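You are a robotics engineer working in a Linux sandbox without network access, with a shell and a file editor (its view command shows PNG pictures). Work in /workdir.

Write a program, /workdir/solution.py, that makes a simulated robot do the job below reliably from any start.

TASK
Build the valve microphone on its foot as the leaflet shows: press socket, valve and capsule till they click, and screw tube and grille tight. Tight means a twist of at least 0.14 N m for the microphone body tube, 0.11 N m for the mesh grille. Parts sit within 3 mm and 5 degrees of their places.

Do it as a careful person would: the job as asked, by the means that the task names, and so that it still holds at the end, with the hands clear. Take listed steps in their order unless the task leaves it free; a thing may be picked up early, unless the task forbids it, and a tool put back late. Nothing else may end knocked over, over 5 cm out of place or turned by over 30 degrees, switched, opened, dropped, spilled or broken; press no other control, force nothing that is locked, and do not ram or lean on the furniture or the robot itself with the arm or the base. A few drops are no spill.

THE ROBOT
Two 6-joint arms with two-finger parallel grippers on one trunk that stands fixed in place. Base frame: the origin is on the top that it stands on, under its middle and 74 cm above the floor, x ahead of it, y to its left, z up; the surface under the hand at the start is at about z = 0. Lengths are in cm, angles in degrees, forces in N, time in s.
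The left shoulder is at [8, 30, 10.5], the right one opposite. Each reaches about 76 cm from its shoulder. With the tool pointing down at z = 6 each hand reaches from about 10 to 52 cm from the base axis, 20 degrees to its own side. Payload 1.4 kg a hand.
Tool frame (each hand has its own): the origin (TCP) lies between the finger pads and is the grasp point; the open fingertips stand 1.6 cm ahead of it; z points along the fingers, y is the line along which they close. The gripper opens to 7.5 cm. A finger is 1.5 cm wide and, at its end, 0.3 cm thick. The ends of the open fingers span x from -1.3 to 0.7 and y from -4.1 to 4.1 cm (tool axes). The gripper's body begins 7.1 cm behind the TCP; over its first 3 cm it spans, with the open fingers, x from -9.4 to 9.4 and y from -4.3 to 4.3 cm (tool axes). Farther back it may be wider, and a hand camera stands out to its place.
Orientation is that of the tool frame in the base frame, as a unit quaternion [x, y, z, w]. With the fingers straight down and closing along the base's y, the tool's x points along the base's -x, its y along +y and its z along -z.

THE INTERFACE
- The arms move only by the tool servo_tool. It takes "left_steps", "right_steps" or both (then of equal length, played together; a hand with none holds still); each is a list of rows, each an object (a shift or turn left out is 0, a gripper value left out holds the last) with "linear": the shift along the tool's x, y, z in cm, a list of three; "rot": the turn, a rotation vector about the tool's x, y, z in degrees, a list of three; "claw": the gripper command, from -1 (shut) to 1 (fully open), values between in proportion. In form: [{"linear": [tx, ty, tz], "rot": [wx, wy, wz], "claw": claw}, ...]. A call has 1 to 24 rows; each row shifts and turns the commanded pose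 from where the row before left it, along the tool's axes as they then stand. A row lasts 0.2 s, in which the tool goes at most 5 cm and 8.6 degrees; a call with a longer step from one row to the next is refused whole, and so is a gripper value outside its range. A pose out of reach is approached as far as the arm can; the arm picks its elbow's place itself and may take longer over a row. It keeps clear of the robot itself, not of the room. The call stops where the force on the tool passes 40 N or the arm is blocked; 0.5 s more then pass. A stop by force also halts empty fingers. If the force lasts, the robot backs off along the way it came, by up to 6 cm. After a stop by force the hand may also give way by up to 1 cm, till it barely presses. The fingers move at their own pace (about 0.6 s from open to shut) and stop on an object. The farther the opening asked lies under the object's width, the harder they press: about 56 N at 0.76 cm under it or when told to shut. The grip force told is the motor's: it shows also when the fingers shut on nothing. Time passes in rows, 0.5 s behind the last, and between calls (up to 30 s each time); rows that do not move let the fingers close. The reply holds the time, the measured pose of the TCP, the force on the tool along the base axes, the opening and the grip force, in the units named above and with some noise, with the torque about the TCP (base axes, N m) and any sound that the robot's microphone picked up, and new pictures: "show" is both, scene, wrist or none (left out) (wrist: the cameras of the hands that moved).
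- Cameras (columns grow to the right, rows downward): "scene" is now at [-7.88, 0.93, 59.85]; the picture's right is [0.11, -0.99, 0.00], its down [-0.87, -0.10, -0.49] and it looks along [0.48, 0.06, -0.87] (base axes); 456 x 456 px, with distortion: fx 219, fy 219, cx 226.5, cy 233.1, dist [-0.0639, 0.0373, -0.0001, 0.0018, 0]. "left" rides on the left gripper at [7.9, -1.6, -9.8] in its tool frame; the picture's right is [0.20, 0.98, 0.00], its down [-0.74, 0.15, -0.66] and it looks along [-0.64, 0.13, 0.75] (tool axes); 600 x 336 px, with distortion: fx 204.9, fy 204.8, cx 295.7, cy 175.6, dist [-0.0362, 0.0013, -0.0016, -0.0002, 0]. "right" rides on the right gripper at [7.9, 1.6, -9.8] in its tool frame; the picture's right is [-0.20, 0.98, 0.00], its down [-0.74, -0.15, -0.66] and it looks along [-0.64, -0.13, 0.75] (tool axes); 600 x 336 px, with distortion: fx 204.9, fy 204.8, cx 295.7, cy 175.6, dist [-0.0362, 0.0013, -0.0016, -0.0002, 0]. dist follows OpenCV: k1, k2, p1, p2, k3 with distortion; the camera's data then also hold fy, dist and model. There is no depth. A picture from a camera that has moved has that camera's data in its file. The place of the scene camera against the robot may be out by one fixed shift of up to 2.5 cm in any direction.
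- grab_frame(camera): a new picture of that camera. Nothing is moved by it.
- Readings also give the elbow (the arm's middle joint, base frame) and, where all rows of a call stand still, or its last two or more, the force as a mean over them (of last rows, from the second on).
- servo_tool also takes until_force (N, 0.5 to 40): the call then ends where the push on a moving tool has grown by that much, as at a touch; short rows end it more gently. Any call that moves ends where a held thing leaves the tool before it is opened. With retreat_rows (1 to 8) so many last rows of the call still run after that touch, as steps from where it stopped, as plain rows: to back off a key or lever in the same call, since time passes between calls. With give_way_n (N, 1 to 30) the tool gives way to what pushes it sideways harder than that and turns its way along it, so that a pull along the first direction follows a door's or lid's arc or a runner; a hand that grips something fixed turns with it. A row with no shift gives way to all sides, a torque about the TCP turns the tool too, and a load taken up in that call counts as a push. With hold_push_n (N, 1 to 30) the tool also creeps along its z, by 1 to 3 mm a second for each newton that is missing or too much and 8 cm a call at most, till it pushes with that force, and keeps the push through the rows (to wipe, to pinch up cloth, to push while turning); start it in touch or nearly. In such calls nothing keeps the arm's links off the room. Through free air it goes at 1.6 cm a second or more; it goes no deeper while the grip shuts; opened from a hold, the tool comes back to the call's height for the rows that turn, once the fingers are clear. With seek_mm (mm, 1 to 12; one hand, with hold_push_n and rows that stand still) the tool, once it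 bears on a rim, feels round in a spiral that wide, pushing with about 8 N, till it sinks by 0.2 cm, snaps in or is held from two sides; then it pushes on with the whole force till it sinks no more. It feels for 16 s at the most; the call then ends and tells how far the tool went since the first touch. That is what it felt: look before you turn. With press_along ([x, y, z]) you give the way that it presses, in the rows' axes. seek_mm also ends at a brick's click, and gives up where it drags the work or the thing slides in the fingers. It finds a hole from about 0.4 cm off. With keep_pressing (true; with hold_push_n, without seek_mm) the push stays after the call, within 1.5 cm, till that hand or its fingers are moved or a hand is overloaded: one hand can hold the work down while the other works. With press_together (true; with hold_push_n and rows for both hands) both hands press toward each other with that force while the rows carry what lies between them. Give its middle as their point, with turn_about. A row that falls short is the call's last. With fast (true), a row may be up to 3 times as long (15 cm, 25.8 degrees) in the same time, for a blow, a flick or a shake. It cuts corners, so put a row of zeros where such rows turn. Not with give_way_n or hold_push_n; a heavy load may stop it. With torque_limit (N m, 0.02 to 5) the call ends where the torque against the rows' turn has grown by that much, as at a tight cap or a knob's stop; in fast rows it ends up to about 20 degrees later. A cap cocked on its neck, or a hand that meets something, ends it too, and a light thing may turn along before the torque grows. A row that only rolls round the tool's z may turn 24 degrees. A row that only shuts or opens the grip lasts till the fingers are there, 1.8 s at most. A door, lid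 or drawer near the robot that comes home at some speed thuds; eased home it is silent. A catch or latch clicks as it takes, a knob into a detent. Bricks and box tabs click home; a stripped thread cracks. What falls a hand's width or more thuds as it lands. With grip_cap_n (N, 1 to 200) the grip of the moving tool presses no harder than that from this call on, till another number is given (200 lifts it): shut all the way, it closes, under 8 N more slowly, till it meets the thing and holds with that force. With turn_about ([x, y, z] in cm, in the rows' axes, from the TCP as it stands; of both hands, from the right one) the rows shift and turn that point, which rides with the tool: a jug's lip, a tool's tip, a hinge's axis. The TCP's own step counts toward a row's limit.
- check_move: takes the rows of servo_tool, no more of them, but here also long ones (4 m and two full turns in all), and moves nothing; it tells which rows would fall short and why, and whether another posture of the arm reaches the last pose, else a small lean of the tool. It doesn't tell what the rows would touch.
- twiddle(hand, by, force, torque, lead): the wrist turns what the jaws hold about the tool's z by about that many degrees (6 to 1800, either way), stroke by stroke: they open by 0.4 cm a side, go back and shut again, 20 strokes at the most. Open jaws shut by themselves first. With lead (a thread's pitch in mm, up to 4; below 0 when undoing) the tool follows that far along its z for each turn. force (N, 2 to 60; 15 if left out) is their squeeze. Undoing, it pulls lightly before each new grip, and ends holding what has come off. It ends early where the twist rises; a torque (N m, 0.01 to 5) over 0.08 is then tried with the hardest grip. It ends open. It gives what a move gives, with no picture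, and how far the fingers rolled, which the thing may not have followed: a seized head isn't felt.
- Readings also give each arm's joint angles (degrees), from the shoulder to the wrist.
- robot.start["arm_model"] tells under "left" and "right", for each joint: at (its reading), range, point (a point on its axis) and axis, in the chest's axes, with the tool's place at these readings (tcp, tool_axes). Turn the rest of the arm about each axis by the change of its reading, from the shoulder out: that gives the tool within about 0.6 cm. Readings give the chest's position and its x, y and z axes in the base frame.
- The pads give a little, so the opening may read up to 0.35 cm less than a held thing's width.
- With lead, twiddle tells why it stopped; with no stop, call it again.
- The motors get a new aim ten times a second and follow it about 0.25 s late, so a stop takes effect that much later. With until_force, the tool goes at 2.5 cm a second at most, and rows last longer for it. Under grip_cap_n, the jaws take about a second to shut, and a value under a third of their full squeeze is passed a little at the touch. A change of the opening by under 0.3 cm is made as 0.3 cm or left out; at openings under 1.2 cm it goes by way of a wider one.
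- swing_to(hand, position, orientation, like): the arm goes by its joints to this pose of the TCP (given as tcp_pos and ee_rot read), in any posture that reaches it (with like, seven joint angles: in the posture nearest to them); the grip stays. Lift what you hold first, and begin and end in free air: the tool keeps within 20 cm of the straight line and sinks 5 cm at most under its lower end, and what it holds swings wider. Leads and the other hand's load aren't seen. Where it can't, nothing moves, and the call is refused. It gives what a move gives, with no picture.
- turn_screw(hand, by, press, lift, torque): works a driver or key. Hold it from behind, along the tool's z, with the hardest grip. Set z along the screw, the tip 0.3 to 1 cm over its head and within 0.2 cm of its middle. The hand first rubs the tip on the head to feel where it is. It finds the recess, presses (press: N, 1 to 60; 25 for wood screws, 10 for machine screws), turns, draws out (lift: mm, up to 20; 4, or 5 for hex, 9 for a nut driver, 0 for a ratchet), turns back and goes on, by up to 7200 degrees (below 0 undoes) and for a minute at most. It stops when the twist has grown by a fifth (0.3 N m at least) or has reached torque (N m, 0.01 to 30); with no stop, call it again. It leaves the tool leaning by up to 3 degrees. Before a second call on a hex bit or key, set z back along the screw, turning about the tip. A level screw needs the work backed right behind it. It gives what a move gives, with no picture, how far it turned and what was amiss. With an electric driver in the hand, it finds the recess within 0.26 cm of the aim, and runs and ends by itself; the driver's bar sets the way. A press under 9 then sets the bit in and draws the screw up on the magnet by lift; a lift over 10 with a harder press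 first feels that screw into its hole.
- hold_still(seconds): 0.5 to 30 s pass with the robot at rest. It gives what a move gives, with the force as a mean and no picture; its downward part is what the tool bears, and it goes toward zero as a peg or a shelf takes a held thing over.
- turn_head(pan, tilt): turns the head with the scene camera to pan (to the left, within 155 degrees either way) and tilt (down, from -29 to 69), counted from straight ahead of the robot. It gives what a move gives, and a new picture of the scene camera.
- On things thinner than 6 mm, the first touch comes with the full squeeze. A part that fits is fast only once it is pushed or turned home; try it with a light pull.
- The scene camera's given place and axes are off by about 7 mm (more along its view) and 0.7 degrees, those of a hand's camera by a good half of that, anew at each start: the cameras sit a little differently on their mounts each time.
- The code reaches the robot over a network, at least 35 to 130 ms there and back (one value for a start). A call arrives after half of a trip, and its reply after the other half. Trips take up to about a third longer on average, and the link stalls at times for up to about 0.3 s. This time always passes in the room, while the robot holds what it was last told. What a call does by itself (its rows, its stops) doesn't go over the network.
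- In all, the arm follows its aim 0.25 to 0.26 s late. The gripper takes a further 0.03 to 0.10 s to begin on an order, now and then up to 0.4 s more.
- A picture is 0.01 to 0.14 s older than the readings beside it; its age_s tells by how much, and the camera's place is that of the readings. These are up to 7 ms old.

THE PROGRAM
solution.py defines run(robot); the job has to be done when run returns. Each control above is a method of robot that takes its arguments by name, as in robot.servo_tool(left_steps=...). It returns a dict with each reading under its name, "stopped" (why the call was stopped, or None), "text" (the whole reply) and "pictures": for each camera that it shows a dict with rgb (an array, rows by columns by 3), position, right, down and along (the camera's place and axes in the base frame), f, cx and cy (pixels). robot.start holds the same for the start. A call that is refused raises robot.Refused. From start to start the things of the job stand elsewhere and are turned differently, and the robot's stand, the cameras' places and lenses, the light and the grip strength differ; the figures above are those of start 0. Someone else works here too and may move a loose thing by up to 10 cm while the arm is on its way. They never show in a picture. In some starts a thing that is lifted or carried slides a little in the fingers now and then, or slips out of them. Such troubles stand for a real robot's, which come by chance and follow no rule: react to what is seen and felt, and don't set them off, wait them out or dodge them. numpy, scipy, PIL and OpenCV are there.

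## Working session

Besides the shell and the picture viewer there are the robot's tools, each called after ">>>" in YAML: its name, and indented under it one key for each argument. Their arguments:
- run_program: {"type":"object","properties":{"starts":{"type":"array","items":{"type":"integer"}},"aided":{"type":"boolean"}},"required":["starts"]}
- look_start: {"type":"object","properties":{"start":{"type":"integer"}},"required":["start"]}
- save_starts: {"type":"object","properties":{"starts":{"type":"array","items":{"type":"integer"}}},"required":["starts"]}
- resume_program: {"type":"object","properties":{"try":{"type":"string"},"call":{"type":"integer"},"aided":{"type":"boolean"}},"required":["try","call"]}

Start 0 reads:
time: 0.0
left_tcp_pos: [39.66, 29.37, 11.53]
left_ee_rot: [-0.002, 1.0, -0.006, -0.007]
left_wrist_force: [-0.2, 0.7, -0.7]
left_torque: [-0.02, 0.01, 0.04]
left_width: 7.5
left_finger_force: 0.1
left_joint angles: [0.6, 25.1, 0.0, 76.3, 79.5, 89.2, 0.9]
left_elbow: [19.19, 29.9, 34.38]
right_tcp_pos: [39.79, -29.5, 12.19]
right_ee_rot: [0.003, 1.0, 0.006, -0.011]
right_wrist_force: [0.6, 0.0, -0.5]
right_torque: [0.04, 0.01, -0.01]
right_width: 7.5
right_finger_force: 0.0
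right_joint angles: [0.4, 25.9, 0.0, 73.5, 81.8, 89.3, 0.9]
right_elbow: [19.49, -29.9, 34.19]
chest position: [-0.02, -0.0, 10.49]
chest axes: [[1.0, 0.0, 0.0], [0.0, 1.0, 0.0], [0.0, 0.0, 1.0]]
head pan, tilt: [6.5, 60.9]
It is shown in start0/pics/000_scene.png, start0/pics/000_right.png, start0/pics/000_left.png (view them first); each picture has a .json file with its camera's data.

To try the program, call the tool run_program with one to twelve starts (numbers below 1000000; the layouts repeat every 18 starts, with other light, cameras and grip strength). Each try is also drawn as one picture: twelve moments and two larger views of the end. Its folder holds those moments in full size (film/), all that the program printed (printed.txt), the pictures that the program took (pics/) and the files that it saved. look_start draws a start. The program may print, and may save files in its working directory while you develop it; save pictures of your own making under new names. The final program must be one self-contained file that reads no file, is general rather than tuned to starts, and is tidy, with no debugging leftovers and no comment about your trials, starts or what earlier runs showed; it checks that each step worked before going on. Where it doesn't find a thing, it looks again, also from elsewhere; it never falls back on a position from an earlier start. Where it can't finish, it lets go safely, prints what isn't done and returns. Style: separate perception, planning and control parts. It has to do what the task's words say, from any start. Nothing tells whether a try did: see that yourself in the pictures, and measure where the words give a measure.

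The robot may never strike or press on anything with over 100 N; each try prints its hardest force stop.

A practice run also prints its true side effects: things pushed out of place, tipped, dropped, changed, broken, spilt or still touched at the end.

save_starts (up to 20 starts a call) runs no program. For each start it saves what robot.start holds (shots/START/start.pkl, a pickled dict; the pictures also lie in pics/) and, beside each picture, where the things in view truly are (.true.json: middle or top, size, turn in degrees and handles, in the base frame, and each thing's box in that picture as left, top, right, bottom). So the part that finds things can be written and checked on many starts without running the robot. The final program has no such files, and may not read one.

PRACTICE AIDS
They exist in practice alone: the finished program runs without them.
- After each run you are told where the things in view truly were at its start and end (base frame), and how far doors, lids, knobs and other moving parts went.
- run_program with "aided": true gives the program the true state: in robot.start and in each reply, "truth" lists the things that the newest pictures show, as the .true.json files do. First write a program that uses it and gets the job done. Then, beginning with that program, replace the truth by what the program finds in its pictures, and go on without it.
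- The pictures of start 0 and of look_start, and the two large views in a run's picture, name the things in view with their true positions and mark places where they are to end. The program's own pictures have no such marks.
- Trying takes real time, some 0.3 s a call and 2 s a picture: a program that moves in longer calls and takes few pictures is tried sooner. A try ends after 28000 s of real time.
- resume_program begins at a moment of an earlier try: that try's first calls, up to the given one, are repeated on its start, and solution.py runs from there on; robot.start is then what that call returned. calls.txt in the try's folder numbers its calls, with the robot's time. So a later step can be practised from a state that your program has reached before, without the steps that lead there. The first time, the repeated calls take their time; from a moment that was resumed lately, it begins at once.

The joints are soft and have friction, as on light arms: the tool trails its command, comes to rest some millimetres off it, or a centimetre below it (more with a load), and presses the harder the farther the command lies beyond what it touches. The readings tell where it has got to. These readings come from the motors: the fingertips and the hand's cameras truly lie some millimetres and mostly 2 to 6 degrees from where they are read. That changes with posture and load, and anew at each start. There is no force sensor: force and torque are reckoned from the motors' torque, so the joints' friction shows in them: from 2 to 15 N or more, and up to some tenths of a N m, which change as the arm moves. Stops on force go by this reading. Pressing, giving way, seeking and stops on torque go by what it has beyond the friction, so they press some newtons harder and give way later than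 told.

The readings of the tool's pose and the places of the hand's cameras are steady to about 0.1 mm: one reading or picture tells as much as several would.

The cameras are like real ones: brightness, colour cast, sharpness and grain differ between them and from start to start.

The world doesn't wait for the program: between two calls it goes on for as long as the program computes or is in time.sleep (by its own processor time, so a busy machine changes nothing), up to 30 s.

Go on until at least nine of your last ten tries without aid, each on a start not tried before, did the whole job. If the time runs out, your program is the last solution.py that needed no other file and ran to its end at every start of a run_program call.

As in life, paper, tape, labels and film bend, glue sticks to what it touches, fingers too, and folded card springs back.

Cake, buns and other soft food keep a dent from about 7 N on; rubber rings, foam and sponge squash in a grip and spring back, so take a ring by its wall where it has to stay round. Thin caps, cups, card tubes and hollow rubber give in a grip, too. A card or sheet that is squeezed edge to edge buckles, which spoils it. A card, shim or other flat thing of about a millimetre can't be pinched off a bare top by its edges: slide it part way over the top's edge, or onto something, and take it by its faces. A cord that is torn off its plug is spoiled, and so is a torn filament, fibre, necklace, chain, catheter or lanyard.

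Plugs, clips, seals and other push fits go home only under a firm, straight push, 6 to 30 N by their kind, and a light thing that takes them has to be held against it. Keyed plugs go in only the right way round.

```bash
cd /workdir; ls -laR . | head -50; cat start0/pics/*.json; nproc; free -g; python3 -V
```

```text
.:
total 16
drwxr-xr-x  4 agent agent 4096 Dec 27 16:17 .
drwxr-xr-x 22 root  root  4096 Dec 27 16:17 ..
drwxr-xr-x  2 agent agent 4096 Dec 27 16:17 pics
drwxr-xr-x  3 agent agent 4096 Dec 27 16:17 start0

./pics:
total 8
drwxr-xr-x 2 agent agent 4096 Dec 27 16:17 .
drwxr-xr-x 4 agent agent 4096 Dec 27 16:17 ..

./start0:
total 12
drwxr-xr-x 3 agent agent 4096 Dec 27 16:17 .
drwxr-xr-x 4 agent agent 4096 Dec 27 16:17 ..
drwxr-xr-x 2 agent agent 4096 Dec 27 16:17 pics

./start0/pics:
total 928
drwxr-xr-x 2 agent agent   4096 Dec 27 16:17 .
drwxr-xr-x 3 agent agent   4096 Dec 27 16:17 ..
-rw-r--r-- 1 agent agent    274 Jan  1  1970 000_left.json
-rw-r--r-- 1 agent agent 297822 Jan  1  1970 000_left.png
-rw-r--r-- 1 agent agent    277 Jan  1  1970 000_right.json
-rw-r--r-- 1 agent agent 287124 Jan  1  1970 000_right.png
-rw-r--r-- 1 agent agent    272 Jan  1  1970 000_scene.json
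-rw-r--r-- 1 agent agent 337376 Jan  1  1970 000_scene.png
{"position": [31.91, 27.84, 21.54], "right": [-0.2089, 0.9779, -0.01], "down": [0.7478, 0.1663, 0.6427], "along": [0.6301, 0.1268, -0.7661], "f": 204.9, "cx": 295.7, "cy": 175.6, "fy": 204.8, "dist": [-0.0362, 0.0013, -0.0016, -0.0002, 0], "model": "radial", "age_s": 0.025}{"position": [32.07, -28.01, 22.23], "right": [0.2097, 0.9778, 0.0063], "down": [0.7523, -0.1655, 0.6377], "along": [0.6246, -0.1289, -0.7702], "f": 204.9, "cx": 295.7, "cy": 175.6, "fy": 204.8, "dist": [-0.0362, 0.0013, -0.0016, -0.0002, 0], "model": "radial", "age_s": 0.026}{"position": [-7.88, 0.93, 59.85], "right": [0.1137, -0.9935, 0.0], "down": [-0.8678, -0.0993, -0.4869], "along": [0.4838, 0.0553, -0.8735], "f": 219.0, "cx": 226.5, "cy": 233.1, "fy": 219.0, "dist": [-0.0639, 0.0373, -0.0001, 0.0018, 0], "model": "radial", "age_s": 0.04}2
               total        used        free      shared  buff/cache   available
Mem:               3           0           3           0           0           3
Swap:              0           0           0
Python 3.13.15
```

View /workdir/start0/pics/000_scene.png

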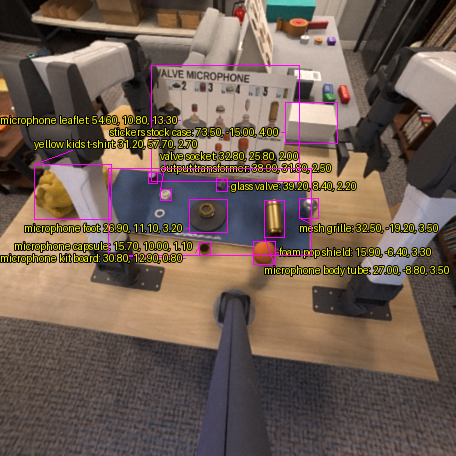

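View /workdir/start0/pics/000_right.png

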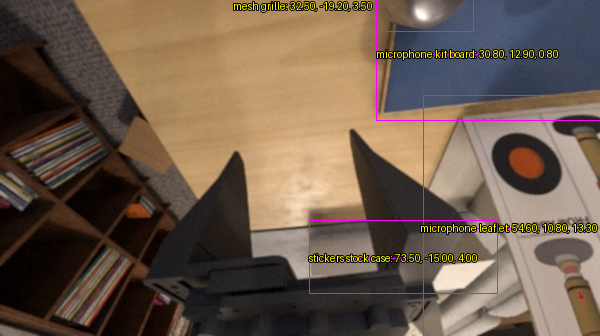

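View /workdir/start0/pics/000_left.png

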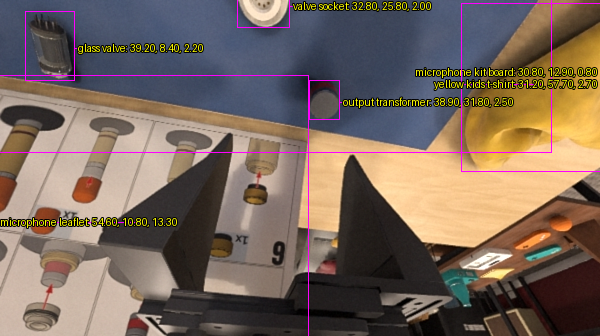

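>>> save_starts:
  starts: [0,1,2,3,4,5,6,7,8,9,10,11,12,13,14,15,16,17]

```text
shots/0: start.pkl, pics/000_scene.true.json, pics/000_right.true.json, pics/000_left.true.json
shots/1: start.pkl, pics/000_scene.true.json, pics/000_right.true.json, pics/000_left.true.json
shots/2: start.pkl, pics/000_scene.true.json, pics/000_right.true.json, pics/000_left.true.json
shots/3: start.pkl, pics/000_scene.true.json, pics/000_right.true.json, pics/000_left.true.json
shots/4: start.pkl, pics/000_scene.true.json, pics/000_right.true.json, pics/000_left.true.json
shots/5: start.pkl, pics/000_scene.true.json, pics/000_right.true.json, pics/000_left.true.json
shots/6: start.pkl, pics/000_scene.true.json, pics/000_right.true.json, pics/000_left.true.json
shots/7: start.pkl, pics/000_scene.true.json, pics/000_right.true.json, pics/000_left.true.json
shots/8: start.pkl, pics/000_scene.true.json, pics/000_right.true.json, pics/000_left.true.json
shots/9: start.pkl, pics/000_scene.true.json, pics/000_right.true.json, pics/000_left.true.json
shots/10: start.pkl, pics/000_scene.true.json, pics/000_right.true.json, pics/000_left.true.json
shots/11: start.pkl, pics/000_scene.true.json, pics/000_right.true.json, pics/000_left.true.json
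shots/12: start.pkl, pics/000_scene.true.json, pics/000_right.true.json, pics/000_left.true.json
shots/13: start.pkl, pics/000_scene.true.json, pics/000_right.true.json, pics/000_left.true.json
shots/14: start.pkl, pics/000_scene.true.json, pics/000_right.true.json, pics/000_left.true.json
shots/15: start.pkl, pics/000_scene.true.json, pics/000_right.true.json, pics/000_left.true.json
shots/16: start.pkl, pics/000_scene.true.json, pics/000_right.true.json, pics/000_left.true.json
shots/17: start.pkl, pics/000_scene.true.json, pics/000_right.true.json, pics/000_left.true.json
```

>>> look_start:
  start: 1

```text
time: 0.0
left_tcp_pos: [39.78, 29.45, 11.43]
left_ee_rot: [-0.003, 1.0, -0.005, -0.005]
left_wrist_force: [0.2, 0.3, -0.2]
left_torque: [0.04, 0.02, 0.01]
left_width: 7.51
left_finger_force: 0.0
left_joint angles: [0.5, 25.2, 0.0, 76.3, 79.1, 89.4, 0.8]
left_elbow: [19.19, 29.91, 34.4]
right_tcp_pos: [39.83, -29.48, 12.18]
right_ee_rot: [0.003, 1.0, 0.006, -0.009]
right_wrist_force: [-0.7, 0.7, -0.5]
right_torque: [-0.01, 0.0, 0.02]
right_width: 7.51
right_finger_force: 0.1
right_joint angles: [0.4, 26.0, 0.0, 73.5, 81.7, 89.3, 0.8]
right_elbow: [19.6, -29.89, 34.2]
chest position: [0.01, 0.0, 10.5]
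chest axes: [[1.0, 0.0, 0.0], [0.0, 1.0, 0.0], [0.0, 0.0, 1.0]]
head pan, tilt: [8.6, 56.5]
pictures: runs/002_start1/pics/000_scene.png, runs/002_start1/pics/000_right.png, runs/002_start1/pics/000_left.png
```

```bash
cd /workdir; ls -R shots/0; for f in shots/0/pics/*.true.json; do echo $f; cat $f; echo; done; python3 -c "
import pickle
d=pickle.load(open('shots/0/start.pkl','rb'))
for k,v in d.items():
    if k=='pictures':
        for c,p in v.items(): print(c,{a:(b if a!='rgb' else b.shape) for a,b in p.items()})
    else: print(k,v)
"; pip list 2>/dev/null
```

```text
shots/0:
pics
start.pkl

shots/0/pics:
000_left.json
000_left.png
000_left.true.json
000_right.json
000_right.png
000_right.true.json
000_scene.json
000_scene.png
000_scene.true.json
shots/0/pics/000_left.true.json
{"time_s": 0.0, "things": [{"name": "microphone foot", "centre": [26.9, 11.1, 3.2], "size": [11.6, 11.6, 4.1], "yaw": -102.0, "tilt": 0, "foot_top_z": [1.1, 5.2]}, {"name": "output transformer", "centre": [38.9, 31.8, 2.5], "size": [2.6, 2.6, 2.8], "yaw": 127.0, "tilt": 0, "foot_top_z": [1.1, 3.9], "box": [309, 80, 339, 119]}, {"name": "foam pop shield", "centre": [15.9, -6.4, 3.3], "size": [5.8, 5.8, 5.5], "yaw": -170.0, "tilt": 13, "foot_top_z": [-0.1, 6.7]}, {"name": "valve socket", "centre": [32.8, 25.8, 2.0], "size": [3.5, 3.5, 1.8], "yaw": 16.0, "tilt": 0, "foot_top_z": [1.1, 2.9], "box": [237, -17, 289, 27]}, {"name": "glass valve", "centre": [39.2, 8.4, 2.2], "size": [2.1, 2.1, 5.2], "yaw": -174.0, "tilt": 90, "foot_top_z": [1.1, 3.2], "box": [25, 11, 74, 80]}, {"name": "microphone body tube", "centre": [27.0, -8.8, 3.5], "size": [4.7, 4.7, 10.3], "yaw": -179.0, "tilt": 90, "foot_top_z": [1.1, 5.8]}, {"name": "microphone capsule", "centre": [15.7, 10.0, 1.1], "size": [3.3, 3.3, 2.2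], "yaw": 101.0, "tilt": 0, "foot_top_z": [0.0, 2.2]}, {"name": "mesh grille", "centre": [32.5, -19.2, 3.5], "size": [4.7, 4.7, 4.7], "yaw": 0.0, "tilt": 0, "foot_top_z": [1.1, 5.8]}, {"name": "microphone kit board", "centre": [30.8, 12.9, 0.8], "size": [66.0, 25.0, 1.6], "yaw": -90.0, "tilt": 0, "foot_top_z": [0.0, 1.6], "box": [-28, -7, 551, 152]}, {"name": "microphone leaflet", "centre": [54.6, 10.8, 13.3], "size": [42.0, 19.3, 26.5], "yaw": -90.0, "tilt": 0, "foot_top_z": [0.0, 26.5], "box": [-27, 75, 308, 367]}, {"name": "yellow kids t-shirt", "centre": [31.2, 57.7, 2.7], "corners": [[20.3, 58.0, 0.3], [38.0, 47.0, 4.4], [44.6, 55.6, 0.6], [27.8, 70.2, 0.5]], "top_z": 8.7, "own_corners": [[24.3, 59.2, 0.1], [37.8, 68.7, 0.7], [38.8, 55.0, 0.2], [31.0, 56.4, 0.1]], "lies_open": 0.2, "neck": [37.4, 54.9, 0.6], "box": [461, 3, 619, 171]}, {"name": "stickers stock case", "centre": [73.5, -15.0, 4.0], "size": [12.0, 30.0, 8.0], "yaw": 0.0, "tilt": 0, "foot_top_z": [0.0, 8.0]}]}
shots/0/pics/000_right.true.json
{"time_s": 0.0, "things": [{"name": "microphone foot", "centre": [26.9, 11.1, 3.2], "size": [11.6, 11.6, 4.1], "yaw": -102.0, "tilt": 0, "foot_top_z": [1.1, 5.2]}, {"name": "output transformer", "centre": [38.9, 31.8, 2.5], "size": [2.6, 2.6, 2.8], "yaw": 127.0, "tilt": 0, "foot_top_z": [1.1, 3.9]}, {"name": "foam pop shield", "centre": [15.9, -6.4, 3.3], "size": [5.8, 5.8, 5.5], "yaw": -170.0, "tilt": 13, "foot_top_z": [-0.1, 6.7]}, {"name": "valve socket", "centre": [32.8, 25.8, 2.0], "size": [3.5, 3.5, 1.8], "yaw": 16.0, "tilt": 0, "foot_top_z": [1.1, 2.9]}, {"name": "glass valve", "centre": [39.2, 8.4, 2.2], "size": [2.1, 2.1, 5.2], "yaw": -174.0, "tilt": 90, "foot_top_z": [1.1, 3.2]}, {"name": "microphone body tube", "centre": [27.0, -8.8, 3.5], "size": [4.7,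 4.7, 10.3], "yaw": -179.0, "tilt": 90, "foot_top_z": [1.1, 5.8]}, {"name": "microphone capsule", "centre": [15.7, 10.0, 1.1], "size": [3.3, 3.3, 2.2], "yaw": 101.0, "tilt": 0, "foot_top_z": [0.0, 2.2]}, {"name": "mesh grille", "centre": [32.5, -19.2, 3.5], "size": [4.7, 4.7, 4.7], "yaw": 0.0, "tilt": 0, "foot_top_z": [1.1, 5.8], "box": [379, -16, 473, 31]}, {"name": "microphone kit board", "centre": [30.8, 12.9, 0.8], "size": [66.0, 25.0, 1.6], "yaw": -90.0, "tilt": 0, "foot_top_z": [0.0, 1.6], "box": [376, -16, 619, 120]}, {"name": "microphone leaflet", "centre": [54.6, 10.8, 13.3], "size": [42.0, 19.3, 26.5], "yaw": -90.0, "tilt": 0, "foot_top_z": [0.0, 26.5], "box": [423, 95, 618, 364]}, {"name": "yellow kids t-shirt", "centre": [31.2, 57.7, 2.7], "corners": [[20.3, 58.0, 0.3], [38.0, 47.0, 4.4], [44.6, 55.6, 0.6], [27.8, 70.2, 0.5]], "top_z": 8.7, "own_corners": [[24.3, 59.2, 0.1], [37.8, 68.7, 0.7], [38.8, 55.0, 0.2], [31.0, 56.4, 0.1]], "lies_open": 0.2, "neck": [37.4, 54.9, 0.6]}, {"name": "stickers stock case", "centre": [73.5, -15.0, 4.0], "size": [12.0, 30.0, 8.0], "yaw": 0.0, "tilt": 0, "foot_top_z": [0.0, 8.0], "box": [309, 220, 497, 293]}]}
shots/0/pics/000_scene.true.json
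{"time_s": 0.0, "things": [{"name": "microphone foot", "centre": [26.9, 11.1, 3.2], "size": [11.6, 11.6, 4.1], "yaw": -102.0, "tilt": 0, "foot_top_z": [1.1, 5.2], "box": [189, 199, 227, 232]}, {"name": "output transformer", "centre": [38.9, 31.8, 2.5], "size": [2.6, 2.6, 2.8], "yaw": 127.0, "tilt": 0, "foot_top_z": [1.1, 3.9], "box": [148, 172, 157, 183]}, {"name": "foam pop shield", "centre": [15.9, -6.4, 3.3], "size": [5.8, 5.8, 5.5], "yaw": -170.0, "tilt": 13, "foot_top_z": [-0.1, 6.7], "box": [253, 241, 275, 264]}, {"name": "valve socket", "centre": [32.8, 25.8, 2.0], "size": [3.5, 3.5, 1.8], "yaw": 16.0, "tilt": 0, "foot_top_z": [1.1, 2.9], "box": [160, 189, 171, 200]}, {"name": "glass valve", "centre": [39.2, 8.4, 2.2], "size": [2.1, 2.1, 5.2], "yaw": -174.0, "tilt": 90, "foot_top_z": [1.1, 3.2], "box": [216, 178, 227, 191]}, {"name": "microphone body tube", "centre": [27.0, -8.8, 3.5], "size": [4.7, 4.7, 10.3], "yaw": -179.0, "tilt": 90, "foot_top_z": [1.1, 5.8], "box": [264, 200, 284, 237]}, {"name": "microphone capsule", "centre": [15.7, 10.0, 1.1], "size": [3.3, 3.3, 2.2], "yaw": 101.0, "tilt": 0, "foot_top_z": [0.0, 2.2], "box": [199, 242, 210, 255]}, {"name": "mesh grille", "centre": [32.5, -19.2, 3.5], "size": [4.7, 4.7, 4.7], "yaw": 0.0, "tilt": 0, "foot_top_z": [1.1, 5.8], "box": [299, 198, 318, 218]}, {"name": "microphone kit board", "centre": [30.8, 12.9, 0.8], "size": [66.0, 25.0, 1.6], "yaw": -90.0, "tilt": 0, "foot_top_z": [0.0, 1.6], "box": [108, 168, 311, 255]}, {"name": "microphone leaflet", "centre": [54.6, 10.8, 13.3], "size": [42.0, 19.3, 26.5], "yaw": -90.0, "tilt": 0, "foot_top_z": [0.0, 26.5], "box": [151, 65, 299, 181]}, {"name": "yellow kids t-shirt", "centre": [31.2, 57.7, 2.7], "corners": [[20.3, 58.0, 0.3], [38.0, 47.0, 4.4], [44.6, 55.6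, 0.6], [27.8, 70.2, 0.5]], "top_z": 8.7, "own_corners": [[24.3, 59.2, 0.1], [37.8, 68.7, 0.7], [38.8, 55.0, 0.2], [31.0, 56.4, 0.1]], "lies_open": 0.2, "neck": [37.4, 54.9, 0.6], "box": [34, 164, 111, 219]}, {"name": "stickers stock case", "centre": [73.5, -15.0, 4.0], "size": [12.0, 30.0, 8.0], "yaw": 0.0, "tilt": 0, "foot_top_z": [0.0, 8.0], "box": [285, 102, 337, 143]}]}
stopped None
text time: 0.0
left_tcp_pos: [39.66, 29.37, 11.53]
left_ee_rot: [-0.002, 1.0, -0.006, -0.007]
left_wrist_force: [-0.2, 0.7, -0.7]
left_torque: [-0.02, 0.01, 0.04]
left_width: 7.5
left_finger_force: 0.1
left_joint angles: [0.6, 25.1, 0.0, 76.3, 79.5, 89.2, 0.9]
left_elbow: [19.19, 29.9, 34.38]
right_tcp_pos: [39.79, -29.5, 12.19]
right_ee_rot: [0.003, 1.0, 0.006, -0.011]
right_wrist_force: [0.6, 0.0, -0.5]
right_torque: [0.04, 0.01, -0.01]
right_width: 7.5
right_finger_force: 0.0
right_joint angles: [0.4, 25.9, 0.0, 73.5, 81.8, 89.3, 0.9]
right_elbow: [19.49, -29.9, 34.19]
chest position: [-0.02, -0.0, 10.49]
chest axes: [[1.0, 0.0, 0.0], [0.0, 1.0, 0.0], [0.0, 0.0, 1.0]]
head pan, tilt: [6.5, 60.9]
time 0.0
left_tcp_pos [39.66, 29.37, 11.53]
left_ee_rot [-0.002, 1.0, -0.006, -0.007]
left_wrist_force [-0.2, 0.7, -0.7]
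left_torque [-0.02, 0.01, 0.04]
left_width 7.5
left_finger_force 0.1
left_joint angles [0.6, 25.1, 0.0, 76.3, 79.5, 89.2, 0.9]
left_elbow [19.19, 29.9, 34.38]
right_tcp_pos [39.79, -29.5, 12.19]
right_ee_rot [0.003, 1.0, 0.006, -0.011]
right_wrist_force [0.6, 0.0, -0.5]
right_torque [0.04, 0.01, -0.01]
right_width 7.5
right_finger_force 0.0
right_joint angles [0.4, 25.9, 0.0, 73.5, 81.8, 89.3, 0.9]
right_elbow [19.49, -29.9, 34.19]
chest position [-0.02, -0.0, 10.49]
chest axes [[1.0, 0.0, 0.0], [0.0, 1.0, 0.0], [0.0, 0.0, 1.0]]
head pan, tilt [6.5, 60.9]
scene {'position': array([-7.88,  0.93, 59.85]), 'right': array([ 0.1137, -0.9935,  0.    ]), 'down': array([-0.8678, -0.0993, -0.4869]), 'along': array([ 0.4838,  0.0553, -0.8735]), 'f': 219.0, 'cx': 226.5, 'cy': 233.1, 'fy': 219.0, 'dist': array([-0.0639,  0.0373, -0.0001,  0.0018,  0.    ]), 'model': 'radial', 'age_s': 0.04, 'rgb': (456, 456, 3)}
right {'position': array([ 32.07, -28.01,  22.23]), 'right': array([0.2097, 0.9778, 0.0063]), 'down': array([ 0.7523, -0.1655,  0.6377]), 'along': array([ 0.6246, -0.1289, -0.7702]), 'f': 204.9, 'cx': 295.7, 'cy': 175.6, 'fy': 204.8, 'dist': array([-0.0362,  0.0013, -0.0016, -0.0002,  0.    ]), 'model': 'radial', 'age_s': 0.026, 'rgb': (336, 600, 3)}
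left {'position': array([31.91, 27.84, 21.54]), 'right': array([-0.2089,  0.9779, -0.01  ]), 'down': array([0.7478, 0.1663, 0.6427]), 'along': array([ 0.6301,  0.1268, -0.7661]), 'f': 204.9, 'cx': 295.7, 'cy': 175.6, 'fy': 204.8, 'dist': array([-0.0362,  0.0013, -0.0016, -0.0002,  0.    ]), 'model': 'radial', 'age_s': 0.025, 'rgb': (336, 600, 3)}
arm_model {'left': {'at': [0.57, 25.08, 0.0, 76.26, 79.5, 89.25, 0.85], 'range': [[-148.0, 173.0], [-88.0, 118.0], [0.0, 0.0], [2.0, 175.0], [-88.0, 88.0], [2.0, 178.0], [-118.0, 118.0]], 'point': [[6.0, 30.0, -4.09], [8.0, 29.98, 0.0], [8.0, 29.98, 0.0], [19.19, 29.87, 23.92], [44.39, 29.61, 24.98], [48.23, 29.58, 17.52], [44.23, 29.57, 14.05]], 'axis': [[0.0, 0.0, -1.0], [0.01, 1.0, 0.0], [0.0, 0.0, 0.0], [0.01, 1.0, 0.0], [0.01, 1.0, 0.0], [0.9998, -0.01, -0.0146], [0.0148, 0.013, 0.9998]], 'slides': [False, False, False, False, False, False, False], 'tcp': [39.64, 29.38, 1.02], 'tool_axes': [[-0.9999, -0.0049, 0.0148], [-0.0051, 0.9999, -0.0129], [-0.0148, -0.013, -0.9998]]}, 'right': {'at': [0.43, 25.94, 0.0, 73.54, 81.77, 89.31, 0.86], 'range': [[-148.0, 173.0], [-88.0, 118.0], [0.0, 0.0], [2.0, 175.0], [-88.0, 88.0], [2.0, 178.0], [-118.0, 118.0]], 'point': [[6.0, -30.0, -4.09], [8.0, -29.98, 0.0], [8.0, -29.98, 0.0], [19.55, -29.89, 23.74], [44.7, -29.7, 25.63], [48.49, -29.68, 18.14], [44.46, -29.67, 14.7]], 'axis': [[0.0, 0.0, 1.0], [-0.0076, 1.0, 0.0], [0.0, 0.0, 0.0], [-0.0076, 1.0, 0.0], [-0.0076, 1.0, 0.0], [-0.9997, -0.0076, 0.0218], [-0.0219, 0.0118, -0.9997]], 'slides': [False, False, False, False, False, False, False], 'tcp': [39.78, -29.48, 1.7], 'tool_axes': [[-0.9997, 0.0074, 0.022], [0.0077, 0.9999, 0.0116], [-0.0219, 0.0118, -0.9997]]}}
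```

View /workdir/runs/002_start1/pics/000_scene.png

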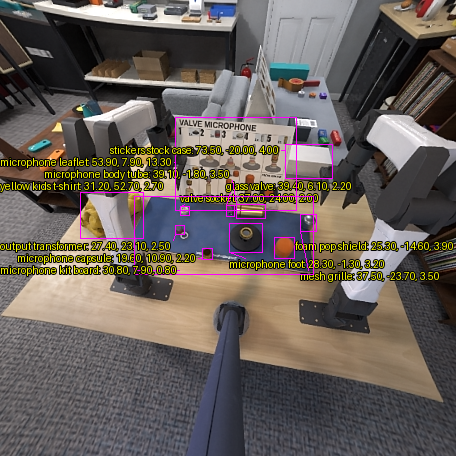

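```bash
cd /workdir; python3 -c "
import json,pickle
names=None
for s in range(18):
    t=json.load(open(f'shots/{s}/pics/000_scene.true.json'))['things']
    d=pickle.load(open(f'shots/{s}/start.pkl','rb'))
    print('==',s,d['head pan, tilt'],d['left_tcp_pos'],d['right_tcp_pos'], d['pictures']['scene']['f'], d['pictures']['left']['f'],d['pictures']['right']['f'])
    for x in t:
        print('   ',x['name'].ljust(24),x['centre'],x.get('size'),x.get('yaw'),x.get('tilt'), [k for k in x if k not in ('name','centre','size','yaw','tilt','foot_top_z','box')] if 'shirt' not in x['name'] else '')
"
python3 -c "
import cv2,numpy as np
for g in range(3):
  ims=[]
  for s in range(g*6,g*6+6):
    im=cv2.imread(f'/workdir/shots/{s}/pics/000_scene.png')[50:330,60:400]
    ims.append(cv2.resize(im,None,fx=2,fy=2,interpolation=cv2.INTER_CUBIC))
  cv2.imwrite(f'/workdir/pics/all{g}.png',np.vstack([np.hstack(ims[:3]),np.hstack(ims[3:])]))
"
```

```text
== 0 [6.5, 60.9] [39.66, 29.37, 11.53] [39.79, -29.5, 12.19] 219.0 204.9 204.9
    microphone foot          [26.9, 11.1, 3.2] [11.6, 11.6, 4.1] -102.0 0 []
    output transformer       [38.9, 31.8, 2.5] [2.6, 2.6, 2.8] 127.0 0 []
    foam pop shield          [15.9, -6.4, 3.3] [5.8, 5.8, 5.5] -170.0 13 []
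    valve socket             [32.8, 25.8, 2.0] [3.5, 3.5, 1.8] 16.0 0 []
    glass valve              [39.2, 8.4, 2.2] [2.1, 2.1, 5.2] -174.0 90 []
    microphone body tube     [27.0, -8.8, 3.5] [4.7, 4.7, 10.3] -179.0 90 []
    microphone capsule       [15.7, 10.0, 1.1] [3.3, 3.3, 2.2] 101.0 0 []
    mesh grille              [32.5, -19.2, 3.5] [4.7, 4.7, 4.7] 0.0 0 []
    microphone kit board     [30.8, 12.9, 0.8] [66.0, 25.0, 1.6] -90.0 0 []
    microphone leaflet       [54.6, 10.8, 13.3] [42.0, 19.3, 26.5] -90.0 0 []
    yellow kids t-shirt      [31.2, 57.7, 2.7] None None None 
    stickers stock case      [73.5, -15.0, 4.0] [12.0, 30.0, 8.0] 0.0 0 []
== 1 [8.6, 56.5] [39.78, 29.45, 11.43] [39.83, -29.48, 12.18] 188.1 204.9 204.9
    microphone foot          [28.3, -1.3, 3.2] [11.6, 11.6, 4.1] 90.0 0 []
    output transformer       [27.4, 23.1, 2.5] [2.6, 2.6, 2.8] 102.0 0 []
    foam pop shield          [25.3, -14.6, 3.9] [5.8, 5.8, 5.5] -90.0 0 []
    valve socket             [37.0, 24.0, 2.0] [3.5, 3.5, 1.8] 108.0 0 []
    glass valve              [39.4, 6.1, 2.2] [2.1, 2.1, 5.2] 71.0 90 []
    microphone body tube     [39.1, -1.8, 3.5] [4.7, 4.7, 10.3] -130.0 90 []
    microphone capsule       [19.6, 10.9, 2.2] [3.3, 3.3, 2.2] 46.0 0 []
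    mesh grille              [37.5, -23.7, 3.5] [4.7, 4.7, 4.7] 177.0 0 []
    microphone leaflet       [53.9, 7.9, 13.3] [42.0, 19.3, 26.5] -90.0 0 []
    microphone kit board     [30.8, 7.9, 0.8] [66.0, 25.0, 1.6] -90.0 0 []
    yellow kids t-shirt      [31.2, 52.7, 2.7] None None None 
    stickers stock case      [73.5, -20.0, 4.0] [12.0, 30.0, 8.0] 0.0 0 []
== 2 [3.3, 55.4] [39.68, 29.49, 11.4] [39.75, -29.44, 12.16] 243.2 204.9 204.9
    microphone foot          [25.7, 13.8, 3.2] [11.6, 11.6, 4.1] 171.0 0 []
    output transformer       [33.3, 25.9, 2.5] [2.6, 2.6, 2.8] -27.0 0 []
    foam pop shield          [12.4, -9.2, 3.3] [5.8, 5.8, 5.5] 70.0 12 []
    valve socket             [38.0, 3.5, 2.0] [3.5, 3.5, 1.8] -179.0 0 []
    glass valve              [27.0, 31.8, 2.2] [2.1, 2.1, 5.2] 90.0 90 []
    microphone body tube     [36.4, 12.7, 3.5] [4.7, 4.7, 10.3] 152.0 90 []
    microphone capsule       [20.1, -5.0, 2.2] [3.3, 3.3, 2.2] 87.0 0 []
    mesh grille              [27.4, -19.0, 3.5] [4.7, 4.7, 4.7] -163.0 0 []
    microphone leaflet       [54.4, 15.6, 13.3] [42.0, 19.3, 26.5] -89.0 0 []
    microphone kit board     [29.0, 11.9, 0.8] [66.0, 25.0, 1.6] -94.0 0 []
    yellow kids t-shirt      [31.2, 57.7, 2.7] None None None 
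    stickers stock case      [73.5, -15.0, 4.0] [12.0, 30.0, 8.0] 0.0 0 []
== 3 [10.6, 58.2] [39.64, 29.48, 11.6] [39.76, -29.47, 12.27] 234.5 204.9 204.9
    microphone foot          [26.0, 12.8, 3.2] [11.6, 11.6, 4.1] 162.0 0 []
    output transformer       [40.7, 8.5, 2.5] [2.6, 2.6, 2.8] -109.0 0 []
    foam pop shield          [25.9, -11.2, 3.9] [5.8, 5.8, 5.5] 165.0 0 []
    valve socket             [25.7, 32.2, 2.0] [3.5, 3.5, 1.8] 144.0 0 []
    glass valve              [36.5, 13.8, 2.2] [2.1, 2.1, 5.2] -48.0 90 []
    microphone body tube     [32.2, -1.4, 3.5] [4.7, 4.7, 10.3] 12.0 90 []
    microphone capsule       [21.9, 1.1, 2.2] [3.3, 3.3, 2.2] -112.0 0 []
    mesh grille              [41.5, -16.6, 3.5] [4.7, 4.7, 4.7] 39.0 0 []
    microphone leaflet       [53.9, 12.9, 13.3] [42.0, 19.3, 26.5] -90.0 0 []
    microphone kit board     [30.8, 12.9, 0.8] [66.0, 25.0, 1.6] -90.0 0 []
    yellow kids t-shirt      [31.2, 57.7, 2.7] None None None 
    stickers stock case      [73.5, -15.0, 4.0] [12.0, 30.0, 8.0] 0.0 0 []
== 4 [0.7, 62.1] [38.75, 21.89, 12.21] [39.83, -29.51, 12.25] 191.0 204.9 204.9
    microphone foot          [30.2, 3.7, 3.2] [11.6, 11.6, 4.1] -98.0 0 []
    output transformer       [25.7, 18.5, 2.5] [2.6, 2.6, 2.8] -6.0 0 []
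    foam pop shield          [11.9, -15.5, 3.6] [5.8, 5.8, 5.5] 115.0 22 []
    valve socket             [21.1, 24.6, 2.0] [3.5, 3.5, 1.8] -65.0 0 []
    glass valve              [27.7, -6.7, 2.1] [2.1, 2.1, 5.2] -85.0 90 []
    microphone body tube     [33.1, 19.8, 3.5] [4.7, 4.7, 10.3] 26.0 90 []
    microphone capsule       [11.0, 16.8, 1.1] [3.3, 3.3, 2.2] 62.0 0 []
    mesh grille              [18.9, -25.3, 3.5] [4.7, 4.7, 4.7] 121.0 0 []
    microphone leaflet       [49.7, 7.9, 13.3] [42.0, 19.3, 26.5] -91.0 0 []
    microphone kit board     [25.3, 5.2, 0.8] [66.0, 25.0, 1.6] -90.0 0 []
    stickers stock case      [68.5, -20.0, 4.0] [12.0, 30.0, 8.0] 0.0 0 []
    yellow kids t-shirt      [26.2, 52.7, 2.7] None None None 
== 5 [11.6, 50.3] [39.71, 29.45, 11.84] [39.81, -29.44, 12.2] 203.2 204.9 204.9
    microphone foot          [31.6, 10.2, 3.2] [11.6, 11.6, 4.1] -14.0 0 []
    output transformer       [38.0, 28.3, 2.5] [2.6, 2.6, 2.8] -95.0 0 []
    foam pop shield          [17.1, 17.3, 3.5] [5.8, 5.8, 5.5] -40.0 18 []
    valve socket             [31.9, 29.4, 2.0] [3.5, 3.5, 1.8] 47.0 0 []
    glass valve              [41.5, -2.0, 2.2] [2.1, 2.1, 5.2] 64.0 90 []
    microphone body tube     [36.3, -5.1, 6.3] [4.7, 4.7, 10.3] -90.0 0 []
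    microphone capsule       [16.7, -2.9, 1.4] [3.3, 3.3, 2.2] 70.0 18 []
    mesh grille              [37.7, -21.5, 3.5] [4.7, 4.7, 4.7] 162.0 0 []
    microphone leaflet       [53.9, 7.9, 13.3] [42.0, 19.3, 26.5] -90.0 0 []
    microphone kit board     [30.8, 7.9, 0.8] [66.0, 25.0, 1.6] -90.0 0 []
    yellow kids t-shirt      [31.2, 52.7, 2.7] None None None 
    stickers stock case      [73.5, -20.0, 4.0] [12.0, 30.0, 8.0] 0.0 0 []
== 6 [0.0, 60.7] [39.69, 29.42, 11.45] [39.79, -29.49, 12.16] 190.9 204.9 204.9
    microphone foot          [30.6, 0.7, 3.2] [11.6, 11.6, 4.1] -89.0 0 []
    output transformer       [40.6, 18.7, 2.5] [2.6, 2.6, 2.8] -48.0 0 []
    foam pop shield          [15.4, -14.5, 2.8] [5.8, 5.8, 5.5] -148.0 0 []
    valve socket             [28.1, 20.1, 2.0] [3.5, 3.5, 1.8] -174.0 0 []
    glass valve              [40.7, 4.3, 2.2] [2.1, 2.1, 5.2] 26.0 90 []
    microphone body tube     [27.8, -10.6, 3.5] [4.7, 4.7, 10.3] -156.0 90 []
    microphone capsule       [20.1, 9.9, 2.2] [3.3, 3.3, 2.2] -132.0 0 []
    mesh grille              [39.0, -26.2, 3.5] [4.7, 4.7, 4.7] -139.0 0 []
    yellow kids t-shirt      [31.2, 47.7, 2.7] None None None 
    microphone leaflet       [53.9, 2.9, 13.3] [42.0, 19.3, 26.5] -90.0 0 []
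    microphone kit board     [30.6, 0.7, 0.8] [66.0, 25.0, 1.6] -89.0 0 []
    stickers stock case      [73.5, -25.0, 4.0] [12.0, 30.0, 8.0] 0.0 0 []
== 7 [2.5, 59.1] [39.57, 29.42, 11.68] [39.82, -29.47, 12.18] 232.0 204.9 204.9
    microphone foot          [35.4, 3.9, 3.2] [11.6, 11.6, 4.1] 95.0 0 []
    output transformer       [31.8, 16.9, 2.5] [2.6, 2.6, 2.8] 175.0 0 []
    foam pop shield          [16.2, -10.6, 3.4] [5.8, 5.8, 5.5] 23.0 14 []
    valve socket             [30.7, 27.9, 2.0] [3.5, 3.5, 1.8] -10.0 0 []
    glass valve              [41.1, 18.0, 2.2] [2.1, 2.1, 5.2] 169.0 90 []
    microphone body tube     [40.6, -7.5, 3.5] [4.7, 4.7, 10.3] 53.0 90 []
    microphone capsule       [15.5, -1.8, 1.1] [3.3, 3.3, 2.2] -96.0 0 []
    mesh grille              [39.0, -19.1, 3.5] [4.7, 4.7, 4.7] -114.0 0 []
    microphone kit board     [30.8, 7.9, 0.8] [66.0, 25.0, 1.6] -90.0 0 []
    yellow kids t-shirt      [31.2, 52.7, 2.7] None None None 
    microphone leaflet       [54.5, 4.1, 13.3] [42.0, 19.3, 26.5] -90.0 0 []
    stickers stock case      [73.5, -20.0, 4.0] [12.0, 30.0, 8.0] 0.0 0 []
== 8 [6.3, 53.6] [39.76, 29.46, 11.5] [39.83, -29.48, 12.23] 221.6 204.9 204.9
    microphone foot          [30.8, 12.9, 3.2] [11.6, 11.6, 4.1] -90.0 0 []
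    output transformer       [32.6, 23.5, 2.5] [2.6, 2.6, 2.8] 1.0 0 []
    foam pop shield          [17.5, 0.5, 3.6] [5.8, 5.8, 5.5] 62.0 22 []
    valve socket             [27.9, 33.9, 2.0] [3.5, 3.5, 1.8] 92.0 0 []
    glass valve              [41.2, 15.8, 2.1] [2.1, 2.1, 5.2] 114.0 90 []
    microphone body tube     [33.8, -5.1, 3.5] [4.7, 4.7, 10.3] -167.0 90 []
    microphone capsule       [21.3, -11.3, 2.2] [3.3, 3.3, 2.2] 171.0 0 []
    mesh grille              [34.0, -17.3, 3.5] [4.7, 4.7, 4.7] -85.0 0 []
    microphone leaflet       [53.9, 12.9, 13.3] [42.0, 19.3, 26.5] -90.0 0 []
    microphone kit board     [30.8, 12.9, 0.8] [66.0, 25.0, 1.6] -90.0 0 []
    yellow kids t-shirt      [31.2, 57.7, 2.7] None None None 
    stickers stock case      [73.5, -15.0, 4.0] [12.0, 30.0, 8.0] 0.0 0 []
== 9 [7.2, 60.0] [39.79, 29.47, 11.69] [39.72, -29.46, 12.2] 226.8 204.9 204.9
    microphone foot          [29.6, 10.0, 3.2] [11.6, 11.6, 4.1] 68.0 0 []
    output transformer       [29.0, 25.4, 2.5] [2.6, 2.6, 2.8] -82.0 0 []
    foam pop shield          [15.4, -15.3, 2.8] [5.8, 5.8, 5.5] -39.0 0 []
    valve socket             [40.7, 27.4, 2.0] [3.5, 3.5, 1.8] 83.0 0 []
    glass valve              [25.8, 20.9, 3.7] [2.1, 2.1, 5.2] -90.0 0 []
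    microphone body tube     [32.5, -4.6, 3.5] [4.7, 4.7, 10.3] 100.0 90 []
    microphone capsule       [19.7, -5.6, 2.2] [3.3, 3.3, 2.2] 28.0 0 []
    mesh grille              [35.9, -18.8, 3.5] [4.7, 4.7, 4.7] 28.0 0 []
    microphone leaflet       [53.9, 7.9, 13.3] [42.0, 19.3, 26.5] -90.0 0 []
    microphone kit board     [30.8, 7.9, 0.8] [66.0, 25.0, 1.6] -90.0 0 []
    yellow kids t-shirt      [31.2, 52.7, 2.7] None None None 
    stickers stock case      [73.5, -20.0, 4.0] [12.0, 30.0, 8.0] 0.0 0 []
== 10 [13.2, 59.2] [39.78, 29.48, 15.06] [39.83, -29.49, 12.16] 247.8 204.9 204.9
    microphone foot          [28.8, 13.8, 3.2] [11.6, 11.6, 4.1] -136.0 0 []
    output transformer       [36.1, 32.6, 2.5] [2.6, 2.6, 2.8] -161.0 0 []
    foam pop shield          [15.0, 13.6, 3.9] [5.8, 5.8, 5.5] 21.0 0 []
    valve socket             [20.9, 32.9, 2.0] [3.5, 3.5, 1.8] 131.0 0 []
    glass valve              [26.6, 31.3, 2.2] [2.1, 2.1, 5.2] -124.0 90 []
    microphone body tube     [31.3, -0.1, 6.3] [4.7, 4.7, 10.3] -90.0 0 []
    microphone capsule       [20.5, -6.7, 2.2] [3.3, 3.3, 2.2] -91.0 0 []
    mesh grille              [35.1, -16.6, 3.5] [4.7, 4.7, 4.7] 72.0 0 []
    microphone leaflet       [49.2, 11.4, 13.3] [42.0, 19.3, 26.5] -89.0 0 []
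    microphone kit board     [25.8, 12.9, 0.8] [66.0, 25.0, 1.6] -90.0 0 []
    stickers stock case      [68.5, -15.0, 4.0] [12.0, 30.0, 8.0] 0.0 0 []
    yellow kids t-shirt      [26.2, 57.7, 2.7] None None None 
== 11 [-2.0, 54.1] [39.76, 29.43, 11.46] [39.87, -29.49, 12.2] 203.0 204.9 204.9
    microphone foot          [28.3, 7.2, 3.2] [11.6, 11.6, 4.1] 12.0 0 []
    output transformer       [40.0, 23.2, 2.5] [2.6, 2.6, 2.8] -167.0 0 []
    foam pop shield          [15.4, -21.3, 3.3] [5.8, 5.8, 5.5] 66.0 11 []
    valve socket             [32.3, 18.0, 2.0] [3.5, 3.5, 1.8] 115.0 0 []
    glass valve              [26.8, 23.2, 2.2] [2.1, 2.1, 5.2] 135.0 90 []
    microphone body tube     [35.5, -12.4, 3.5] [4.7, 4.7, 10.3] 32.0 90 []
    microphone capsule       [16.9, -0.8, 1.5] [3.3, 3.3, 2.2] -174.0 23 []
    mesh grille              [32.5, -25.2, 3.5] [4.7, 4.7, 4.7] -69.0 0 []
    yellow kids t-shirt      [31.2, 47.7, 2.7] None None None 
    microphone leaflet       [54.8, 5.2, 13.3] [42.0, 19.3, 26.5] -90.0 0 []
    microphone kit board     [30.8, 2.9, 0.8] [66.0, 25.0, 1.6] -90.0 0 []
    stickers stock case      [73.5, -25.0, 4.0] [12.0, 30.0, 8.0] 0.0 0 []
== 12 [-9.4, 59.1] [39.81, 29.44, 11.54] [39.77, -29.49, 12.23] 232.9 204.9 204.9
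    microphone foot          [30.8, -2.1, 3.2] [11.6, 11.6, 4.1] -90.0 0 []
    output transformer       [26.0, 18.1, 2.5] [2.6, 2.6, 2.8] 66.0 0 []
    foam pop shield          [26.2, -26.1, 3.9] [5.8, 5.8, 5.5] 93.0 0 []
    valve socket             [34.5, 14.0, 2.0] [3.5, 3.5, 1.8] -54.0 0 []
    glass valve              [34.4, 19.2, 2.2] [2.1, 2.1, 5.2] 170.0 90 []
    microphone body tube     [34.3, -18.3, 3.5] [4.7, 4.7, 10.3] 99.0 90 []
    microphone capsule       [16.8, -0.4, 1.1] [3.3, 3.3, 2.2] 94.0 2 []
    mesh grille              [33.8, -27.2, 3.5] [4.7, 4.7, 4.7] -35.0 0 []
    yellow kids t-shirt      [31.2, 42.7, 2.7] None None None 
    microphone kit board     [30.8, -2.1, 0.8] [66.0, 25.0, 1.6] -90.0 0 []
    microphone leaflet       [54.6, -1.5, 13.3] [42.0, 19.3, 26.5] -91.0 0 []
    stickers stock case      [73.5, -30.0, 4.0] [12.0, 30.0, 8.0] 0.0 0 []
== 13 [7.0, 51.1] [39.73, 29.41, 11.48] [39.81, -29.41, 12.21] 213.8 204.9 204.9
    microphone foot          [27.4, 14.5, 3.2] [11.6, 11.6, 4.1] -14.0 0 []
    output transformer       [31.2, 29.1, 2.5] [2.6, 2.6, 2.8] 161.0 0 []
    foam pop shield          [20.4, -10.8, 3.9] [5.8, 5.8, 5.5] -76.0 0 []
    valve socket             [39.8, 20.9, 2.0] [3.5, 3.5, 1.8] 135.0 0 []
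    glass valve              [25.8, 29.4, 2.2] [2.1, 2.1, 5.2] 46.0 90 []
    microphone body tube     [39.2, -6.7, 3.5] [4.7, 4.7, 10.3] -147.0 90 []
    microphone capsule       [16.3, 0.4, 1.1] [3.3, 3.3, 2.2] 16.0 0 []
    mesh grille              [39.2, -15.7, 3.5] [4.7, 4.7, 4.7] -88.0 0 []
    microphone kit board     [30.8, 12.9, 0.8] [66.0, 25.0, 1.6] -90.0 0 []
    microphone leaflet       [54.2, 11.6, 13.3] [42.0, 19.3, 26.5] -89.0 0 []
    yellow kids t-shirt      [31.2, 57.7, 2.7] None None None 
    stickers stock case      [73.5, -15.0, 4.0] [12.0, 30.0, 8.0] 0.0 0 []
== 14 [-9.4, 60.0] [39.74, 29.49, 11.48] [39.76, -29.47, 12.19] 186.2 204.9 204.9
    microphone foot          [26.2, 4.0, 3.2] [11.6, 11.6, 4.1] 164.0 0 []
    output transformer       [40.2, 1.7, 2.5] [2.6, 2.6, 2.8] -41.0 0 []
    foam pop shield          [15.3, -16.5, 3.2] [5.8, 5.8, 5.5] -23.0 9 []
    valve socket             [32.0, -7.0, 2.0] [3.5, 3.5, 1.8] -72.0 0 []
    glass valve              [26.4, -13.2, 2.2] [2.1, 2.1, 5.2] -179.0 90 []
    microphone body tube     [40.1, -18.5, 3.5] [4.7, 4.7, 10.3] -134.0 90 []
    microphone capsule       [21.3, -7.8, 2.2] [3.3, 3.3, 2.2] -144.0 0 []
    mesh grille              [29.3, -28.3, 3.5] [4.7, 4.7, 4.7] -6.0 0 []
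    yellow kids t-shirt      [31.2, 47.7, 2.7] None None None 
    microphone kit board     [30.8, 2.9, 0.8] [66.0, 25.0, 1.6] -90.0 0 []
    microphone leaflet       [54.1, 0.2, 13.3] [42.0, 19.3, 26.5] -91.0 0 []
    stickers stock case      [73.5, -25.0, 4.0] [12.0, 30.0, 8.0] 0.0 0 []
== 15 [-0.6, 51.4] [39.76, 29.49, 10.49] [39.82, -29.5, 12.24] 215.3 204.9 204.9
    microphone foot          [28.6, 13.3, 3.2] [11.6, 11.6, 4.1] 149.0 0 []
    output transformer       [41.1, 27.9, 2.5] [2.6, 2.6, 2.8] 45.0 0 []
    foam pop shield          [20.0, -8.4, 3.9] [5.8, 5.8, 5.5] -23.0 0 []
    valve socket             [25.9, 29.1, 2.0] [3.5, 3.5, 1.8] -63.0 0 []
    glass valve              [40.8, 14.0, 2.2] [2.1, 2.1, 5.2] 119.0 90 []
    microphone body tube     [38.4, -0.4, 3.5] [4.7, 4.7, 10.3] 99.0 90 []
    microphone capsule       [15.6, 1.2, 1.7] [3.3, 3.3, 2.2] 86.0 90 []
    mesh grille              [24.7, -17.7, 3.5] [4.7, 4.7, 4.7] 73.0 0 []
    microphone leaflet       [54.7, 22.9, 13.3] [42.0, 19.3, 26.5] -91.0 0 []
    microphone kit board     [30.8, 12.9, 0.8] [66.0, 25.0, 1.6] -90.0 0 []
    yellow kids t-shirt      [31.2, 57.7, 2.7] None None None 
    stickers stock case      [73.5, -15.0, 4.0] [12.0, 30.0, 8.0] 0.0 0 []
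== 16 [1.9, 54.6] [39.76, 29.55, 12.92] [39.85, -29.51, 12.19] 194.1 204.9 204.9
    microphone foot          [27.9, 1.4, 3.2] [11.6, 11.6, 4.1] -73.0 0 []
    output transformer       [30.5, 19.0, 2.5] [2.6, 2.6, 2.8] -166.0 0 []
    foam pop shield          [16.3, -19.7, 3.9] [5.8, 5.8, 5.5] 1.0 0 []
    valve socket             [21.5, 24.3, 2.0] [3.5, 3.5, 1.8] 93.0 0 []
    glass valve              [25.4, 16.0, 2.2] [2.1, 2.1, 5.2] 27.0 90 []
    microphone body tube     [26.7, -12.9, 3.5] [4.7, 4.7, 10.3] 86.0 90 []
    microphone capsule       [10.9, 5.5, 1.1] [3.3, 3.3, 2.2] 86.0 0 []
    mesh grille              [28.6, -29.0, 3.5] [4.7, 4.7, 4.7] -155.0 0 []
    yellow kids t-shirt      [26.2, 47.7, 2.7] None None None 
    microphone leaflet       [49.5, 3.0, 13.3] [42.0, 19.3, 26.5] -91.0 0 []
    stickers stock case      [68.5, -25.0, 4.0] [12.0, 30.0, 8.0] 0.0 0 []
    microphone kit board     [25.8, 2.9, 0.8] [66.0, 25.0, 1.6] -90.0 0 []
== 17 [-4.3, 58.2] [39.76, 29.41, 11.51] [39.78, -29.41, 12.21] 201.8 204.9 204.9
    microphone foot          [29.1, 2.8, 3.2] [11.6, 11.6, 4.1] -90.0 0 []
    output transformer       [38.2, 23.5, 2.5] [2.6, 2.6, 2.8] 20.0 0 []
    foam pop shield          [17.5, -14.9, 3.9] [5.8, 5.8, 5.5] 32.0 0 []
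    valve socket             [29.1, 15.4, 2.0] [3.5, 3.5, 1.8] 104.0 0 []
    glass valve              [29.5, 21.0, 2.2] [2.1, 2.1, 5.2] 93.0 90 []
    microphone body tube     [29.9, -10.1, 3.5] [4.7, 4.7, 10.3] -145.0 90 []
    microphone capsule       [18.2, -7.0, 2.2] [3.3, 3.3, 2.2] 71.0 0 []
    mesh grille              [31.2, -19.7, 3.5] [4.7, 4.7, 4.7] -114.0 0 []
    yellow kids t-shirt      [31.2, 47.7, 2.7] None None None 
    microphone leaflet       [53.9, 2.9, 13.3] [42.0, 19.3, 26.5] -90.0 0 []
    microphone kit board     [29.1, 2.8, 0.8] [66.0, 25.0, 1.6] -90.0 0 []
    stickers stock case      [73.5, -25.0, 4.0] [12.0, 30.0, 8.0] 0.0 0 []
```

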